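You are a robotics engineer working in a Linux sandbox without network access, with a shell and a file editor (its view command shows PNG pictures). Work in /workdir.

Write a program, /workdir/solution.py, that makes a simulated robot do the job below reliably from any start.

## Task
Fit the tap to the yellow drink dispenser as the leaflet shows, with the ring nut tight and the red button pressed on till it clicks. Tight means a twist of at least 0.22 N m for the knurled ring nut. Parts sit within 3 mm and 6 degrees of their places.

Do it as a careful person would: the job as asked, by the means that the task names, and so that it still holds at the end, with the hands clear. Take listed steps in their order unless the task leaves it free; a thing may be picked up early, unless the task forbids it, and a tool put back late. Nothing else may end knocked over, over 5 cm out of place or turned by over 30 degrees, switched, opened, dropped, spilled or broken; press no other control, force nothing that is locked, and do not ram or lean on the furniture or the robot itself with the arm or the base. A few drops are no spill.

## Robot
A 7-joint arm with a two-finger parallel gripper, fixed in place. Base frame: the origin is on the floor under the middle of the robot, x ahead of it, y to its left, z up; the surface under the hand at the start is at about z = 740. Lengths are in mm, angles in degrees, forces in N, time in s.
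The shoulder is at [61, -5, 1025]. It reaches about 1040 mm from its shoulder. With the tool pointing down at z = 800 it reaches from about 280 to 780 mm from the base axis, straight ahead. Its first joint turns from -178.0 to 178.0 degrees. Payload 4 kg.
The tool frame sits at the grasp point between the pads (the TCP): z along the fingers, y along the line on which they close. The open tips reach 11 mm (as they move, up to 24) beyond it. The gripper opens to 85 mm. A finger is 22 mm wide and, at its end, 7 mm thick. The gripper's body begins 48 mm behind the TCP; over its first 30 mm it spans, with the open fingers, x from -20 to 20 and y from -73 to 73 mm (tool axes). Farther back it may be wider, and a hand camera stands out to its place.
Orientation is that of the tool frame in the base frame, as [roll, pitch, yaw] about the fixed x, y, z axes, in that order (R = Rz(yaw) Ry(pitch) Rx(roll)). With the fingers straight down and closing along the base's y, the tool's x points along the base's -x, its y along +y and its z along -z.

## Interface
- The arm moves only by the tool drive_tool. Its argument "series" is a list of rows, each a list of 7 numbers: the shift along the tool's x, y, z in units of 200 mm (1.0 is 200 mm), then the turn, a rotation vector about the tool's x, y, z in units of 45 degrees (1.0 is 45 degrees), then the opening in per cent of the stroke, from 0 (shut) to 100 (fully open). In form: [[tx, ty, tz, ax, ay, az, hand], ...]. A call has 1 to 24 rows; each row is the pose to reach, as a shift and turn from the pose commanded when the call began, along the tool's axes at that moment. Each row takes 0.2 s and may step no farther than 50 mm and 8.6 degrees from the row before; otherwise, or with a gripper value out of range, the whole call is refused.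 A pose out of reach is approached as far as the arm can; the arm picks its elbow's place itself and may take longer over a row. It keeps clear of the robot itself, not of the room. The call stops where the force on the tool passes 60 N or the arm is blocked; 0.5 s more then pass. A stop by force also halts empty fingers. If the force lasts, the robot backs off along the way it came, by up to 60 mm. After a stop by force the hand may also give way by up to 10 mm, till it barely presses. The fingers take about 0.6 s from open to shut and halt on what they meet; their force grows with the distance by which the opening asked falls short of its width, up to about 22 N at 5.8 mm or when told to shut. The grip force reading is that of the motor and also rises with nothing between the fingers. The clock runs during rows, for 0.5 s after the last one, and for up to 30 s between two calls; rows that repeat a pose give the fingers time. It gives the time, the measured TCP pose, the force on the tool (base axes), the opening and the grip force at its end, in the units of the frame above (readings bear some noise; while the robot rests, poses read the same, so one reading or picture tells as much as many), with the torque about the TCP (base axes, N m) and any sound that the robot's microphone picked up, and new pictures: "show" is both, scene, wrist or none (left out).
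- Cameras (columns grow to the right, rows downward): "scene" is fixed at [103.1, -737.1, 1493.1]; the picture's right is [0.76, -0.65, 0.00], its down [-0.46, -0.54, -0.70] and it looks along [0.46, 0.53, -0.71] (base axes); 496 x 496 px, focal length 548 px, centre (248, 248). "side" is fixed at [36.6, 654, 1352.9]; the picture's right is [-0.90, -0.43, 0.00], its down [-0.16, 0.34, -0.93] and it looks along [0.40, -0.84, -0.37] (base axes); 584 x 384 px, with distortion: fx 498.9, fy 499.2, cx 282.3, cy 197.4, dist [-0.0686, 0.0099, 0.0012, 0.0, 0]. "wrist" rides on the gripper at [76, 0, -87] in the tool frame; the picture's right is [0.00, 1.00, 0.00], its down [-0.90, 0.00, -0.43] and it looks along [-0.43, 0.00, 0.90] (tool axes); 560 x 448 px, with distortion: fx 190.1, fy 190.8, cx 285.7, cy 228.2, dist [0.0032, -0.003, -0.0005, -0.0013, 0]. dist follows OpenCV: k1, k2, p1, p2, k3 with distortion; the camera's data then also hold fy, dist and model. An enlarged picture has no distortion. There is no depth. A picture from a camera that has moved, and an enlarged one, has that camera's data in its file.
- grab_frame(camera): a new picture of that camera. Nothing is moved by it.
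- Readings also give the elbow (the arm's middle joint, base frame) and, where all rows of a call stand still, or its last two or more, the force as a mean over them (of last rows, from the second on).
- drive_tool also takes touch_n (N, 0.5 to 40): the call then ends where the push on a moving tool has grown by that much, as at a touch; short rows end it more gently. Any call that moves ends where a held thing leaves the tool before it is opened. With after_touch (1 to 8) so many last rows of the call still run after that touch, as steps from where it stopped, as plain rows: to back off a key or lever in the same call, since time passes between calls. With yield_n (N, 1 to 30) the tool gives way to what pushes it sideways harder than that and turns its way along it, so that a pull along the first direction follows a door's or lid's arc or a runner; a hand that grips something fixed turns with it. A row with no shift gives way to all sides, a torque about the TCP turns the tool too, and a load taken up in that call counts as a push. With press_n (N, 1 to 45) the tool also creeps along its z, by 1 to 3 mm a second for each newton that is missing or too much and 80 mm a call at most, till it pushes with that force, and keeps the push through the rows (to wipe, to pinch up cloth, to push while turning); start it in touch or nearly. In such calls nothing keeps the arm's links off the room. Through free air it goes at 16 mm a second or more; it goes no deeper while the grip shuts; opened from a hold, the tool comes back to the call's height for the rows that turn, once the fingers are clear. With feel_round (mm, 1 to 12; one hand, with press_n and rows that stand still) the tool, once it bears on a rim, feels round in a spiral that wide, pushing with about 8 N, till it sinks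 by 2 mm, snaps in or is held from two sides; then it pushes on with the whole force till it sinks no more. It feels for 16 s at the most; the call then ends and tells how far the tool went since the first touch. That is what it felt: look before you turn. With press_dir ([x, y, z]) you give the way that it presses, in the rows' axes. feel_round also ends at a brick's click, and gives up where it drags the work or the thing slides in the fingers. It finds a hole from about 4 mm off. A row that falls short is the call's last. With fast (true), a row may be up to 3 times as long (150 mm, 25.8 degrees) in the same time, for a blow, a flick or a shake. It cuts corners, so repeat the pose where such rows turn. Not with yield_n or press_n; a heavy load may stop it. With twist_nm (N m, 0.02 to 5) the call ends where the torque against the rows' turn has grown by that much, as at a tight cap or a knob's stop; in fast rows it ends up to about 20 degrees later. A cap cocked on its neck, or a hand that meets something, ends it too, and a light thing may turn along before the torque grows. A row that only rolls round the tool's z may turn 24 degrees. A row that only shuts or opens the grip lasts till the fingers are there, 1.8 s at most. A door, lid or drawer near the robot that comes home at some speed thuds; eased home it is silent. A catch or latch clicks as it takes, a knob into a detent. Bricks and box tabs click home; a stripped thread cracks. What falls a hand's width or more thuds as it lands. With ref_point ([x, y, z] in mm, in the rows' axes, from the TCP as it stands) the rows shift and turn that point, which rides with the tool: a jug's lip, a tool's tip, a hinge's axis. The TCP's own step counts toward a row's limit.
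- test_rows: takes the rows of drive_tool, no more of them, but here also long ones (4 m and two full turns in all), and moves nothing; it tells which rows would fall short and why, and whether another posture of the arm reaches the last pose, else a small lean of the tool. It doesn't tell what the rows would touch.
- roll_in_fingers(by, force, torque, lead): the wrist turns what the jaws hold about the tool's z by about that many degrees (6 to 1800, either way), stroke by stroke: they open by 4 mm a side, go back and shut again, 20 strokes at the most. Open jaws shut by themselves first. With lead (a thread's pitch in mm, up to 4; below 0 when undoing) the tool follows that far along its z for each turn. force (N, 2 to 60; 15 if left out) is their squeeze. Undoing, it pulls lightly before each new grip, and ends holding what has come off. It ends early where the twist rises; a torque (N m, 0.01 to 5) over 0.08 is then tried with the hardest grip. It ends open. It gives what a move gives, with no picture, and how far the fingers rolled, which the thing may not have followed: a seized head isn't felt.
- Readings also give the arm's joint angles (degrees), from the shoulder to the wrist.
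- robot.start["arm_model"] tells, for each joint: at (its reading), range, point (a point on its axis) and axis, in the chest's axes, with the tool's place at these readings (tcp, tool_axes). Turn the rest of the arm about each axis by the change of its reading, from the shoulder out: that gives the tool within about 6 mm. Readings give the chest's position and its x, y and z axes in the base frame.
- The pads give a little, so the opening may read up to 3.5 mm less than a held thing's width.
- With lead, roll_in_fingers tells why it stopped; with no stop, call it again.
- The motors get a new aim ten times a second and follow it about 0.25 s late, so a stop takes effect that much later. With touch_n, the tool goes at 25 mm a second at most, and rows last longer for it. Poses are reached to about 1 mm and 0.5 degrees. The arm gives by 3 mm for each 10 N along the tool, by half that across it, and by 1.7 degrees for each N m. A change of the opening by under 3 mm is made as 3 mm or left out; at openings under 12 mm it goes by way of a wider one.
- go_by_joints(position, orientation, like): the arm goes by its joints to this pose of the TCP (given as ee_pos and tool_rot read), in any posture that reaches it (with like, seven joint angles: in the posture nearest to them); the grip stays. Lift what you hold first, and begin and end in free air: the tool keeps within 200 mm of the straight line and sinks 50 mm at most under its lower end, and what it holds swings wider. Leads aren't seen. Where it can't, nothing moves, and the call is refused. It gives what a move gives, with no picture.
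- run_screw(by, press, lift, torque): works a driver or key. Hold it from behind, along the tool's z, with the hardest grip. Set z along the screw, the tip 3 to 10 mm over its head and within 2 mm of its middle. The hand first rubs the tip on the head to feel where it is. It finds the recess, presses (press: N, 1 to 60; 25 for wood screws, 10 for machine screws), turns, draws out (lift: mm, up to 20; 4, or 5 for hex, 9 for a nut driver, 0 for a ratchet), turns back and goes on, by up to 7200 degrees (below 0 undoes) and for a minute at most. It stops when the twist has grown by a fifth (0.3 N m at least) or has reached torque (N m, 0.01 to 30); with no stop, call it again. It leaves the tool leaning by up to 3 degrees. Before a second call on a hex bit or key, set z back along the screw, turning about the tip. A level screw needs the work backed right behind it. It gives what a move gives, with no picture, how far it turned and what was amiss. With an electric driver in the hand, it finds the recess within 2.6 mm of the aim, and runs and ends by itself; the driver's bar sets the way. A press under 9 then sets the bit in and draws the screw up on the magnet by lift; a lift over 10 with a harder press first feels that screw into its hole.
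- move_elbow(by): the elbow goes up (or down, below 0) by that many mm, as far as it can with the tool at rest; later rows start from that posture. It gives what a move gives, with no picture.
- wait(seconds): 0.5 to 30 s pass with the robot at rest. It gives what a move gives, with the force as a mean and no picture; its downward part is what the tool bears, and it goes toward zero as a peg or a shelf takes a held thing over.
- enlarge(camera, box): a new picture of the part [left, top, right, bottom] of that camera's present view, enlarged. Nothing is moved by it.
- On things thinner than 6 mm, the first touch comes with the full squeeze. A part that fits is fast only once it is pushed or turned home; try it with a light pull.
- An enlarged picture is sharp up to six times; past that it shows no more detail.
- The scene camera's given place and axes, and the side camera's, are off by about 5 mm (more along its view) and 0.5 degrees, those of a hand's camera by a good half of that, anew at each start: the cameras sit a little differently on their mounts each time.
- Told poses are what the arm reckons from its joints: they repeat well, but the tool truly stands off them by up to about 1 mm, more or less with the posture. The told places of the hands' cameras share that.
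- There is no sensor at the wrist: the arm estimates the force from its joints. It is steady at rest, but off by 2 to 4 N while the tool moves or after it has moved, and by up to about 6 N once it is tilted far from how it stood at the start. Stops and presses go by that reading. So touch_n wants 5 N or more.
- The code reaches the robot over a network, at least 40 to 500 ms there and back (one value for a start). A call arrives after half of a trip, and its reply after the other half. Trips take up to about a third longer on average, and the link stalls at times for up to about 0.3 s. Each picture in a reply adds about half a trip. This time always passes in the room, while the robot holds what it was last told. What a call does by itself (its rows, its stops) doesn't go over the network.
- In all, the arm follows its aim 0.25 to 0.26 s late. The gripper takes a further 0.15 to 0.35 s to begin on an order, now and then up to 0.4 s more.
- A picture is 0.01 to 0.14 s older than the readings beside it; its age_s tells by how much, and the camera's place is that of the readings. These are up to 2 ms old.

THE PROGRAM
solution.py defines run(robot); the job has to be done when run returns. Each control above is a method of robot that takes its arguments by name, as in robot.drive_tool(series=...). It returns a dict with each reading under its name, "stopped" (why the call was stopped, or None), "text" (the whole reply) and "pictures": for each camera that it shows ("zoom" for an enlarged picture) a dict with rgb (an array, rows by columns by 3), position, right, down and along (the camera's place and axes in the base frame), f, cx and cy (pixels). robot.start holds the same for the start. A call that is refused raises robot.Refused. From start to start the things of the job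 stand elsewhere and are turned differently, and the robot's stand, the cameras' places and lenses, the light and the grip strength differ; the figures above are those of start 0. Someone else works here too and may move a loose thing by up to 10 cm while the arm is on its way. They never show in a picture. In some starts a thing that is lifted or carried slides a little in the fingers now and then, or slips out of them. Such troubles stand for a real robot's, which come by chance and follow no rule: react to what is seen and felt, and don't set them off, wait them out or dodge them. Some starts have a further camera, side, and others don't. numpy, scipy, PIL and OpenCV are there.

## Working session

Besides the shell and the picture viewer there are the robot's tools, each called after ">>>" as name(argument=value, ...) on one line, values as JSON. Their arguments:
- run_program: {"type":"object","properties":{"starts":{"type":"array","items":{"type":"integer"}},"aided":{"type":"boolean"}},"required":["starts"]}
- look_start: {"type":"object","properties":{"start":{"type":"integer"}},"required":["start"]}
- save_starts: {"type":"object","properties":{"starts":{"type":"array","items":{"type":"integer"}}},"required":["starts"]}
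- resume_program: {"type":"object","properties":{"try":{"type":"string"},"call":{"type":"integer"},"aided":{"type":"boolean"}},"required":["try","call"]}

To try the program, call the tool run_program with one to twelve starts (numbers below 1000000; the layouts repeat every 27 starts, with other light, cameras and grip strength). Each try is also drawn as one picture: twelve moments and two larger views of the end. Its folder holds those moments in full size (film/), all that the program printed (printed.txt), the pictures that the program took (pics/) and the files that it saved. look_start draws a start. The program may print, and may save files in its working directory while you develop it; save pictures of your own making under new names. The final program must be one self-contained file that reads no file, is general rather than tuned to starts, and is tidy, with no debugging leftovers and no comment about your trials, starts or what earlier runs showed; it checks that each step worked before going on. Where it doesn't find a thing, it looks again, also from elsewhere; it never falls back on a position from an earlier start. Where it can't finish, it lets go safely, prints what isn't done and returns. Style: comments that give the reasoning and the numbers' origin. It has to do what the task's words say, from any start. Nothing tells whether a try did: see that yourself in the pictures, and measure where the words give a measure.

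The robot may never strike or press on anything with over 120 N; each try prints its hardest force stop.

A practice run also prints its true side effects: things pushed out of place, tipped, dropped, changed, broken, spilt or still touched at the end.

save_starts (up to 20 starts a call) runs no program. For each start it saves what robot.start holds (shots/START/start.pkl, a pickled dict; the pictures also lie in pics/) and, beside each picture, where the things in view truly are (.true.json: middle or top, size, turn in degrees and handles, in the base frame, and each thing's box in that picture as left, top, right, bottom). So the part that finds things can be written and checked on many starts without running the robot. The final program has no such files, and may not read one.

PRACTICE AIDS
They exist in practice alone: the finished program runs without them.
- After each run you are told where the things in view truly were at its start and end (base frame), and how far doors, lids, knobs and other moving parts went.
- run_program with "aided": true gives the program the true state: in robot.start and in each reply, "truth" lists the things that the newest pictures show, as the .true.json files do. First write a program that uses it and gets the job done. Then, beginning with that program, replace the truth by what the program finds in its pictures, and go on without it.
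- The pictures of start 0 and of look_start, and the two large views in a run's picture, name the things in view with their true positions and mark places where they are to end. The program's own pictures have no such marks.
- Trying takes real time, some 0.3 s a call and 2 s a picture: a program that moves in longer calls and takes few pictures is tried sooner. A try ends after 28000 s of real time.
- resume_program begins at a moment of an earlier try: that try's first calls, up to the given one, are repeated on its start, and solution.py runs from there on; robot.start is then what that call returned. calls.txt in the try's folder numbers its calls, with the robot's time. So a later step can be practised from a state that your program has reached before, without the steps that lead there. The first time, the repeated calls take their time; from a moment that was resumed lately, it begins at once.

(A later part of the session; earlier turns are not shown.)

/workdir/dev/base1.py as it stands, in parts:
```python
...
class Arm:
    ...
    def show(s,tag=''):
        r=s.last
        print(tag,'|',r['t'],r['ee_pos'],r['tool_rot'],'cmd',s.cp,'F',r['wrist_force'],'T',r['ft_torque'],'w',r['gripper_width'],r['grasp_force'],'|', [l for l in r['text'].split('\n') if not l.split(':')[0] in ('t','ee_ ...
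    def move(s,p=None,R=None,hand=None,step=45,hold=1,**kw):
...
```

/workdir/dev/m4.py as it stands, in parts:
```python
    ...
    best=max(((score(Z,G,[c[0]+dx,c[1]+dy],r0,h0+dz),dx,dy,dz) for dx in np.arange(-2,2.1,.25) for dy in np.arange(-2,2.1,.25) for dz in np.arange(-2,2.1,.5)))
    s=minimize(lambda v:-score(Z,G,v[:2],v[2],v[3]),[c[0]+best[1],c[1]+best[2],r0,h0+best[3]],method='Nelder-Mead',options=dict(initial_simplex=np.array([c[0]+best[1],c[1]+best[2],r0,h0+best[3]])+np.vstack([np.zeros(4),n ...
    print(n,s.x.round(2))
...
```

View /tmp/a.png

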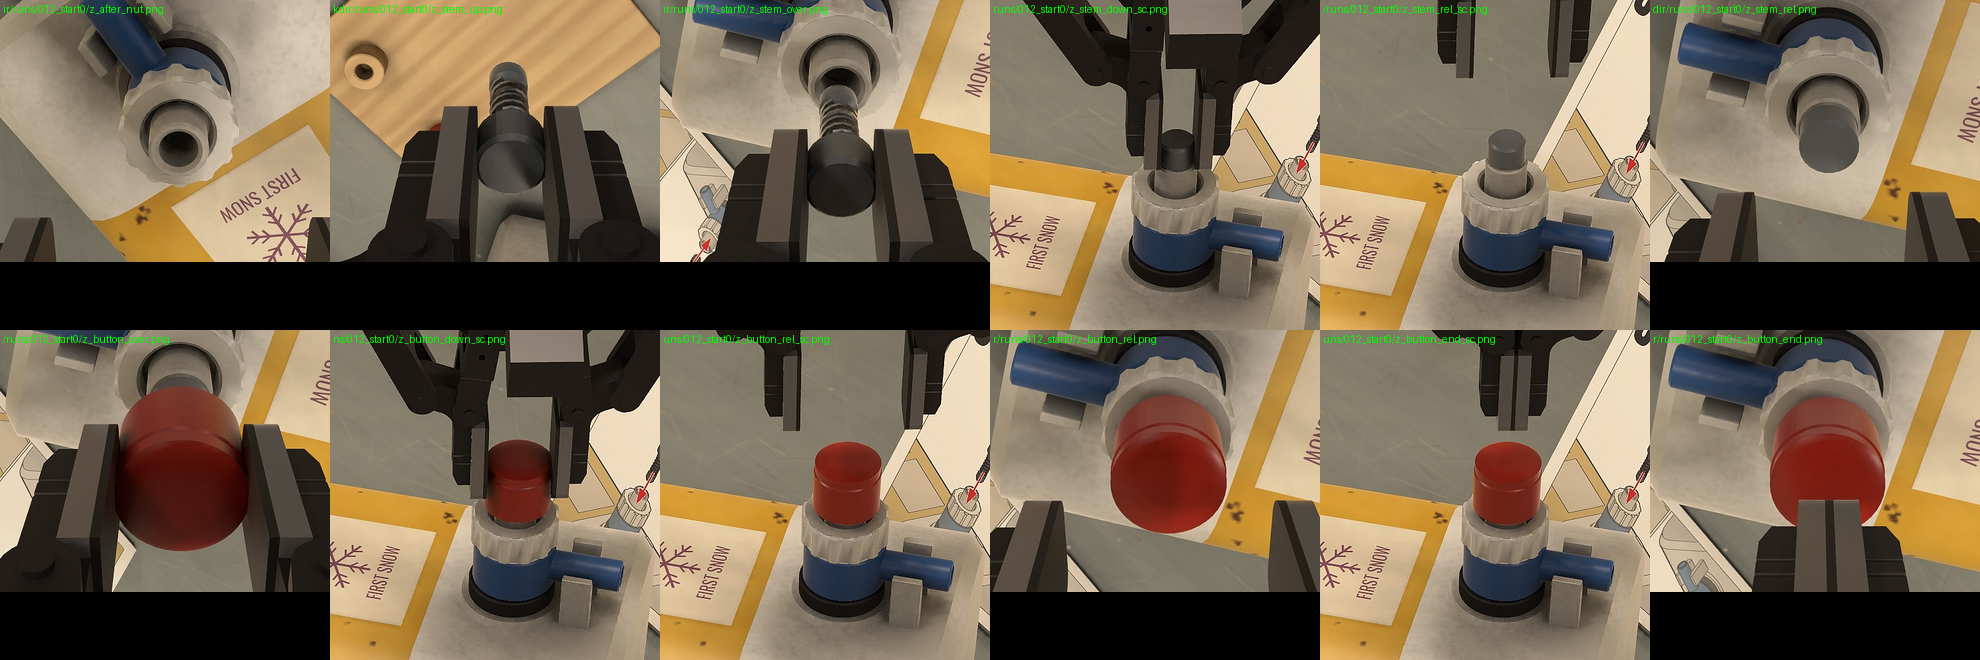

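```bash
cd /workdir; mkdir -p src; cat > src/10_head.py <<'EOF'
"""Fit the tap to the drink dispenser, in the leaflet's order: seal, spout, ring nut, stem, button.

Every part is a turned shape of known size, so it is found and measured by matching its outline to the edges
in enlarged pictures of the hand camera: on the table, again in the fingers, and once more on the dispenser.
Lengths are in mm, angles in degrees, and a pose is a pair (place, 3x3 axes).
"""
import cv2
import numpy as np
from scipy.ndimage import map_coordinates, maximum_filter
from scipy.optimize import least_squares, minimize
from scipy.spatial.transform import Rotation

X, Y, Z = np.eye(3)


class Trouble(Exception):
    """A step cannot be finished."""


def unit(v):
    return v / np.linalg.norm(v, axis=-1, keepdims=True)


def turn(vector):
    """The rotation by a rotation vector in degrees."""
    return Rotation.from_rotvec(vector, degrees=True).as_matrix()


def wrap(angle):
    return (angle + 180) % 360 - 180


def heading(v):
    return np.degrees(np.arctan2(v[1], v[0]))


def level(angle):
    """The level unit vector with this heading."""
    return turn(Z * angle) @ X


def between(a, b):
    return np.degrees(np.arccos(np.clip(unit(a) @ unit(b), -1, 1)))


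def swing(a, b):
    """The shortest rotation vector that takes direction a to direction b."""
    axis = np.cross(a, b)
    return axis / (np.linalg.norm(axis) + 1e-12) * between(a, b)


EOF
cat > src/20_shapes.py <<'EOF'
# ---------------------------------------------------------------------------------------------------- shapes

class Lathe:
    """A turned solid, from the corners (radius, height) of its section, set at a pose in a shape's frame."""
    CELL = 0.1

    def __init__(self, corners, place=(0, 0, 0), axes=np.eye(3), blunt=()):
        self.corners = np.array(corners, float)
        self.place, self.axes = np.array(place, float), axes
        self.blunt = blunt  # corners that show no edge
        self.low = np.array([0, self.corners[:, 1].min() - 1])
        cells = np.round((self.corners - self.low) / self.CELL).astype(np.int32)
        section = np.zeros(cells.max(0)[::-1] + 10, np.uint8)
        cv2.fillPoly(section, [cells], 1)
        # Shrunk a little, so that a point on the surface is not hidden by that same surface.
        self.section = cv2.erode(section, np.ones((5, 5), np.uint8)) > 0

    def moved(self, height):
        return Lathe(self.corners, self.place + Z * height, self.axes, self.blunt)

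    def holds(self, points):
        q = (points - self.place) @ self.axes
        rows, columns = self.section.shape
        r = np.minimum(np.hypot(q[..., 0], q[..., 1]) / self.CELL + 0.5, columns - 1).astype(int)
        h = np.clip((q[..., 2] - self.low[1]) / self.CELL + 0.5, 0, rows - 1).astype(int)
        return self.section[h, r]

    @staticmethod
    def circle(r, h, gap):
        a = np.linspace(0, 2 * np.pi, max(12, int(2 * np.pi * r / gap)), endpoint=False)
        return np.c_[r * np.cos(a), r * np.sin(a), h + 0 * a], np.c_[-np.sin(a), np.cos(a), 0 * a]

    def sides(self):
        return zip(self.corners, np.roll(self.corners, -1, axis=0))

    def edges(self, eye, gap):
        """Points on the rims and on the walls' contours as seen from eye, with the direction of their line."""
        eye = (eye - self.place) @ self.axes
        lines = [self.circle(r, h, gap) for k, (r, h) in enumerate(self.corners) if r > 0 and k not in self.blunt]
        for (r0, h0), (r1, h1) in self.sides():
            if r0 == r1 and h1 > h0 + 2 and np.hypot(*eye[:2]) > r0 > 0:
                h = np.arange(h0 + gap / 2, h1, gap)
                for side in (-1, 1):
                    a = np.arctan2(eye[1], eye[0]) + side * np.arccos(r0 / np.hypot(*eye[:2]))
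                    lines.append((np.c_[r0 * np.cos(a) + 0 * h, r0 * np.sin(a) + 0 * h, h], np.tile(Z, (len(h), 1))))
        points, directions = (np.vstack(part) for part in zip(*lines))
        return points @ self.axes.T + self.place, directions @ self.axes.T

    def skin(self, gap):
        """Points spread over the surface."""
        rings = []
        for a, b in self.sides():
            n = int(np.linalg.norm(b - a) / gap + 0.5)
            rings += [self.circle(*(a + (b - a) * (k + 0.5) / n), gap)[0] for k in range(n) if a[0] + b[0] > 0]
        return np.vstack(rings) @ self.axes.T + self.place


class Shape:
    """One or more turned solids. Its z is the axis, with z = 0 at its underside."""
    RAY = np.geomspace(0.3, 90, 70)  # distances at which a line of sight is tried

    def __init__(self, *solids, hidden_by=()):
        self.solids, self.hidden_by = solids, tuple(hidden_by)
        self.points = np.vstack([s.skin(2.0) for s in solids])
        self.middle = (self.points.min(0) + self.points.max(0)) / 2

    def visible(self, points, eye):
        rays = points[:, None] + unit(eye - points)[:, None] * self.RAY[:, None]
        return ~np.any([s.holds(rays).any(1) for s in self.solids + self.hidden_by], axis=0)

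    def outline(self, pose, view, gap):
        """The edge points that this view sees, with their directions, in the shape's own frame."""
        eye = np.linalg.solve(pose[1], view.eye - pose[0])
        points, directions = (np.vstack(part) for part in zip(*(s.edges(eye, gap) for s in self.solids)))
        keep = self.visible(points, eye) & view.sees(points @ pose[1].T + pose[0])
        return points[keep], directions[keep]

    def colour(self, pose, view):
        """The median colour that the view shows on the shape's surface."""
        eye = np.linalg.solve(pose[1], view.eye - pose[0])
        points = self.points[self.visible(self.points, eye)] @ pose[1].T + pose[0]
        points = points[view.sees(points)]
        return np.median(view.sample(view.rgb, points), axis=0) + 1 if len(points) else np.ones(3)


def ring(inner, outer, height, bevel=0.8):
    """A ring with bevelled edges. Of the lower bevels only the ends of the walls can be seen."""
    return Lathe([(inner + bevel, 0), (outer - bevel, 0), (outer, bevel), (outer, height - bevel),
                  (outer - bevel, height), (inner + bevel, height), (inner, height - bevel), (inner, bevel)])


# All sizes were measured on the parts, in enlarged pictures from several sides.
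SEAL = Shape(ring(10.6, 18, 8))
SPOUT = Shape(ring(10.6, 17, 20),
              Lathe([(4.5, 16), (7, 16), (7, 44.3), (6.3, 45), (4.5, 45)], (0, 0, 10), turn(Y * 90), blunt=(0, 1)))
# The nut's 12 knurls reach out to 18 mm; between them no round edge shows.
NUT = Shape(Lathe([(11.4, 0), (16.5, 0), (17.3, 1), (17.3, 13), (16.5, 14), (11.4, 14), (10.55, 13.1), (10.55, 0.9)],
                  blunt=(2, 3)))
STEM = Shape(Lathe([(0, 0), (4, 0), (4.8, 0.8), (4.8, 7), (4.5, 7.3), (4.5, 30), (7.5, 30), (7.5, 38.8), (6.6, 40),
                    (0, 40)], blunt=(4, 5)))
BUTTON = Shape(Lathe([(9.5, 0), (13.5, 0), (13.5, 17), (13.2, 17.3), (13.2, 21.3), (8, 22.7), (0, 23), (0, 18),
                      (9.5, 18)], blunt=(3, 5, 8)))
HOLDER = Shape(ring(5.6, 13, 16))  # the wooden socket on the parts board
# The dispenser's threaded stub, with z = 0 at its top. The dispenser's own top is 56 below.
STUB = Shape(Lathe([(5.55, -56), (22.5, -56), (21.1, -53), (10.2, -53), (10.2, -17.6), (8.55, -16.4), (8.55, -0.8),
                    (7.9, 0), (6.75, 0), (5.55, -1.2)], blunt=(0,)))


EOF
cat > src/30_view.py <<'EOF'
# ---------------------------------------------------------------------------------------------------- pictures

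class View:
    """A picture with its camera. mount is the camera's error: a shift and a turn along its own axes."""

    def __init__(self, picture, mount=np.zeros(6), blockers=()):
        self.rgb = picture['rgb'].astype(np.float32)
        self.size = np.array(self.rgb.shape[1::-1])
        self.focal = np.array([picture['f'], picture.get('fy', picture['f'])])
        self.centre = np.array([picture['cx'], picture['cy']])
        axes = np.array([picture['right'], picture['down'], picture['along']]).T
        self.told = np.array(picture['position']), Rotation.from_matrix(axes).as_matrix()
        self.remount(mount)
        self.fields = {}
        self.free = np.ones(self.rgb.shape[:2], np.uint8)
        for corners in blockers:  # convex bodies in front of everything else: the fingers
            cv2.fillConvexPoly(self.free, cv2.convexHull(self.project(corners).astype(np.int32)), 0)

    def remount(self, mount):
        place, axes = self.told
        self.eye, self.axes = place + axes @ mount[:3], axes @ turn(mount[3:])

    def project(self, points):
        v = (points - self.eye) @ self.axes
        return self.centre + self.focal * v[..., :2] / np.maximum(v[..., 2:], 1)

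    def at_height(self, pixels, z):
        """Where the rays through these pixels come down to the height z."""
        pixels = np.asarray(pixels, float)
        rays = np.concatenate([(pixels - self.centre) / self.focal, np.ones_like(pixels[..., :1])], -1) @ self.axes.T
        return self.eye + rays * (z - self.eye[2]) / np.minimum(rays[..., 2:], -0.05)

    def scale(self, point):
        """Pixels for each mm at this point."""
        return self.focal[0] / max((point - self.eye) @ self.axes[:, 2], 20)

    def sees(self, points):
        pixels = self.project(points)
        inside = np.all((pixels > 2) & (pixels < self.size - 3), axis=-1)
        u, v = np.clip(pixels, 0, self.size - 1).astype(int).T
        return inside & (self.free[v, u] > 0)

    def sample(self, image, points):
        u, v = np.clip(self.project(points) + 0.5, 0, self.size - 1).astype(int).T
        return image[v, u]

    def field(self, blur, sharp=False):
        """Each pixel's edge as a vector at twice the gradient's angle, so that either polarity counts alike
        and clutter averages to nothing. Its length saturates at 1, or, if sharp, peaks on the very edge."""
        key = round(blur, 1), sharp
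        if key not in self.fields:
            # The logarithm makes an edge count by its contrast, in shade as in light.
            image = cv2.GaussianBlur(np.log(self.rgb + 20), (0, 0), key[0])
            gx, gy = (cv2.Scharr(image, -1, *d) * (key[0] + 0.7) / 32 for d in ((1, 0), (0, 1)))
            xx, yy, xy = (gx * gx).mean(2), (gy * gy).mean(2), (gx * gy).mean(2)
            power = xx + yy
            floor = 3 * np.median(power) + 0.012 ** 2  # well above this camera's grain
            divisor = (power + floor) ** (0.75 if sharp else 1)
            self.fields[key] = np.dstack([(xx - yy) / divisor, 2 * xy / divisor]).astype(np.float32)
        return self.fields[key]

    def normals(self, points, directions):
        """The pixels of edge points, and the field that an edge through each of them would have."""
        pixels = self.project(points)
        tx, ty = (self.project(points + 0.1 * directions) - pixels).T
        return pixels, np.c_[ty * ty - tx * tx, -2 * tx * ty] / (tx * tx + ty * ty + 1e-9)[:, None]

    def agreement(self, outline, pose, blur, sharp=False):
        """How well an outline at this pose lies on edges: 1 at best, 0 by chance."""
        if len(outline[0]) < 10:
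            return 0.0
        pixels, wanted = self.normals(outline[0] @ pose[1].T + pose[0], outline[1] @ pose[1].T)
        field = self.field(blur, sharp)
        return sum(map_coordinates(field[..., k], pixels.T[::-1], order=1) @ wanted[:, k] for k in (0, 1)) / len(pixels)


def sweep(view, shape, axes, z, near=None, within=np.inf, count=5):
    """The best (score, place) of a shape that stands with these axes at the height z, anywhere in the view."""
    width, height = view.size
    tile = 140  # pixels; within a tile the shape looks much the same
    scores = np.full((height, width), -1, np.float32)
    pixels = np.dstack(np.meshgrid(np.arange(width), np.arange(height)))
    lift = axes @ shape.middle
    places = view.at_height(pixels, z + lift[2]) - lift
    allowed = np.linalg.norm(places[..., :2] - (0 if near is None else near[:2]), axis=-1) <= within
    for top in range(0, height, tile):
        for left in range(0, width, tile):
            rows, columns = np.nonzero(allowed[top:top + tile, left:left + tile])
            if not len(rows):
                continue
            low = np.array([left + columns.min(), top + rows.min()])
            high = np.array([left + columns.max(), top + rows.max()]) + 1
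            middle = (low + high) // 2
            place = places[middle[1], middle[0]]
            scale = view.scale(place)
            eye = np.linalg.solve(axes, view.eye - place)
            points, directions = (np.vstack(p) for p in zip(*(s.edges(eye, 1.5) for s in shape.solids)))
            keep = shape.visible(points, eye)
            at, wanted = view.normals(points[keep] @ axes.T + place, directions[keep] @ axes.T)
            at = np.round(at - middle).astype(int)
            reach = np.abs(at).max()
            if scale < 0.5 or reach > width:
                continue
            kernel = np.zeros((2 * reach + 1, 2 * reach + 1, 2), np.float32)
            np.add.at(kernel, (at[:, 1] + reach, at[:, 0] + reach), wanted / len(at))
            field = view.field(max(0.7, round(0.3 * view.scale(places[height // 2, width // 2]), 1)))
            field = np.pad(field * view.free[..., None], ((reach, reach), (reach, reach), (0, 0)))
            scores[low[1]:high[1], low[0]:high[0]] = cv2.matchTemplate(
                field[low[1]:high[1] + 2 * reach, low[0]:high[0] + 2 * reach], kernel, cv2.TM_CCORR)
    scores[~allowed] = -1
    peaks = np.argwhere((scores == maximum_filter(scores, 15)) & (scores > 0))
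    peaks = sorted(peaks, key=lambda p: -scores[p[0], p[1]])[:count]
    return [(float(scores[v, u]), places[v, u]) for v, u in peaks]


def fit(views, shape, pose, shifts, turns=(), blurs=(0.6, 0.3, 0.13)):
    """Move a pose till the shape's outline lies on the edges, from coarse to fine; gives (score, pose).

    shifts and turns are the ways in which it may move (vectors in mm, rotation vectors in degrees), each as
    long as it takes to move the outline by about 1 mm. blurs are in mm."""
    ways = np.array([np.r_[s, 0, 0, 0] for s in shifts] + [np.r_[0, 0, 0, t] for t in turns])

    def moved(amounts):
        change = amounts @ ways
        axes = turn(change[3:]) @ pose[1] if len(turns) else pose[1]
        return pose[0] + (pose[1] - axes) @ shape.middle + change[:3], axes

    for blur in blurs:
        seen = [(v, shape.outline(pose, v, 1.0), max(0.7, blur * v.scale(pose[0]))) for v in views]
        simplex = np.vstack([np.zeros(len(ways)), np.eye(len(ways)) * blur])
        best = minimize(lambda a: -sum(v.agreement(outline, moved(a), b, True) for v, outline, b in seen), simplex[0],
                        method='Nelder-Mead', options=dict(initial_simplex=simplex, xatol=0.01, fatol=1, maxfev=400))
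        pose = moved(best.x)
    return float(np.mean([v.agreement(outline, pose, b) for v, outline, b in seen])), pose


def free_shifts(view, point):
    """Shifts across the line of sight and along it; the latter shows only in the size, so it is longer."""
    ray = unit(point - view.eye)
    across = unit(np.cross(ray, view.axes[:, 1]))
    return across, np.cross(ray, across), 6 * ray


EOF
cat > dev/t1.py <<'EOF'
import pickle,time
from PIL import Image
for f in ('10_head','20_shapes','30_view'): exec(open(f'/workdir/src/{f}.py').read())
np.set_printoptions(suppress=True,precision=2,linewidth=200)
def draw(view,shape,pose,k=2,gap=1.5):
    im=cv2.resize(view.rgb.astype(np.uint8),None,fx=k,fy=k,interpolation=cv2.INTER_CUBIC)
    P,T=shape.outline(pose,view,gap)
    for u in (view.project(P@pose[1].T+pose[0])+.5)*k-.5: cv2.circle(im,(int(round(u[0])),int(round(u[1]))),1,(0,255,0),-1)
    return im
def crop(im,c,h):
    im=np.pad(im,((h,h),(h,h),(0,0))); c=np.clip(c,0,np.array(im.shape[1::-1])-2*h-1).astype(int)
    return im[c[1]:c[1]+2*h,c[0]:c[0]+2*h]
def sheet(ims,cols,out):
    ims=list(ims)
    while len(ims)%cols: ims.append(ims[0]*0)
    Image.fromarray(np.vstack([np.hstack(ims[i:i+cols]) for i in range(0,len(ims),cols)])).save(out)
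if __name__=='__main__':
    L=pickle.load(open('runs/003_start0/log.pkl','rb'))
    mount=pickle.load(open('/tmp/x.pkl','rb'))[4:]
    ims=[]
    for l in L:
        n=l['name'].split('_')[0]
        sh,z={'stub':(STUB,940),'seal':(SEAL,748),'spout':(SPOUT,748),'button':(BUTTON,748),'nut':(NUT,740),'stem':(STEM,740)}[n]
        v=View(l['zoom'],mount); t=time.time()
        ax=turn(Z*-90)
        c=sweep(v,sh,ax,z); t1=time.time()
        s,pose=fit([v],sh,(c[0][1],ax),free_shifts(v,c[0][1]),[Z*2] if n=='spout' else [])
        print(l['name'],[round(a,2) for a,b in c[:3]],c[0][1],'fit',round(s,2),pose[0],round(heading(pose[1][:,0]),1),sh.colour(pose,v),'%.2f %.2f'%(t1-t,time.time()-t1))
        if l['name'] in ('stub_4','seal_0','spout_0','button_0','nut_0','stem_0'): ims.append(crop(draw(v,sh,pose),2*v.project(pose[0]+pose[1]@sh.middle),320))
    sheet(ims,3,'/tmp/a.png')
EOF
python3 dev/t1.py
```

```text
stub_hi [0.66, 0.22, 0.19] [ 587.09 -247.56  940.  ] fit 0.78 [ 587.27 -247.34  940.17] -90.0 [140. 128. 110.] 0.33 0.16
stub_0 [0.5, 0.16, 0.15] [ 586.71 -247.5   940.  ] fit 0.72 [ 587.03 -247.53  940.69] -90.0 [134. 122. 104.] 0.33 0.20
stub_1 [0.52, 0.2, 0.19] [ 587.69 -247.47  940.  ] fit 0.66 [ 587.24 -247.85  940.86] -90.0 [145.  132.  112.5] 0.41 0.17
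stub_2 [0.52, 0.25, 0.23] [ 587.59 -247.26  940.  ] fit 0.43 [ 584.14 -242.24  931.49] -90.0 [122. 109.  92.] 0.33 0.18
stub_3 [0.46, 0.17, 0.17] [ 587.01 -246.95  940.  ] fit 0.61 [ 587.71 -247.39  941.05] -90.0 [147. 132. 108.] 0.33 0.17
stub_4 [0.68, 0.22, 0.15] [ 587.14 -246.9   940.  ] fit 0.67 [ 587.15 -247.03  940.76] -90.0 [153. 137. 113.] 0.35 0.17
stub_5 [0.38, 0.34, 0.23] [ 587.83 -246.68  940.  ] fit 0.65 [ 587.03 -247.36  940.37] -90.0 [136. 123. 104.] 0.34 0.17
seal_0 [0.92, 0.29, 0.29] [ 433.59 -382.71  748.  ] fit 0.92 [ 432.72 -383.28  749.75] -90.0 [31.  26.5 21. ] 0.26 0.18
seal_1 [0.92, 0.25, 0.24] [ 433.39 -382.1   748.  ] fit 0.92 [ 433.91 -382.92  749.82] -90.0 [30. 26. 21.] 0.35 0.16
spout_0 [0.77, 0.28, 0.25] [ 492.42 -408.62  748.  ] fit 0.81 [ 491.72 -409.33  749.88] -89.5 [46. 54. 57.] 0.41 0.19
spout_1 [0.79, 0.27, 0.26] [ 491.99 -408.38  748.  ] fit 0.82 [ 492.75 -409.34  750.01] -89.9 [43.  54.  53.5] 0.42 0.19
button_0 [0.93, 0.39, 0.38] [ 554.51 -400.88  748.  ] fit 0.93 [ 553.81 -401.37  749.8 ] -90.0 [111.  41.  28.] 0.23 0.17
button_1 [0.91, 0.58, 0.45] [ 554.08 -400.31  748.  ] fit 0.93 [ 554.72 -401.15  749.93] -90.0 [118.  46.  32.] 0.27 0.14
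nut_0 [0.86, 0.35, 0.35] [ 496.13 -559.72  740.  ] fit 0.85 [ 495.22 -560.07  741.28] -90.0 [123. 112.  98.] 0.29 0.17
nut_1 [0.83, 0.42, 0.36] [ 495.19 -559.09  740.  ] fit 0.87 [ 495.67 -560.22  741.45] -90.0 [129. 118. 101.] 0.24 0.15
stem_0 [0.66, 0.27, 0.18] [ 437.55 -567.45  740.  ] fit 0.77 [ 436.49 -567.52  741.19] -90.0 [82. 78. 69.] 0.24 0.14
stem_1 [0.65, 0.29, 0.19] [ 436.92 -566.36  740.  ] fit 0.74 [ 437.1  -567.75  741.02] -90.0 [89. 84. 74.] 0.24 0.14
```

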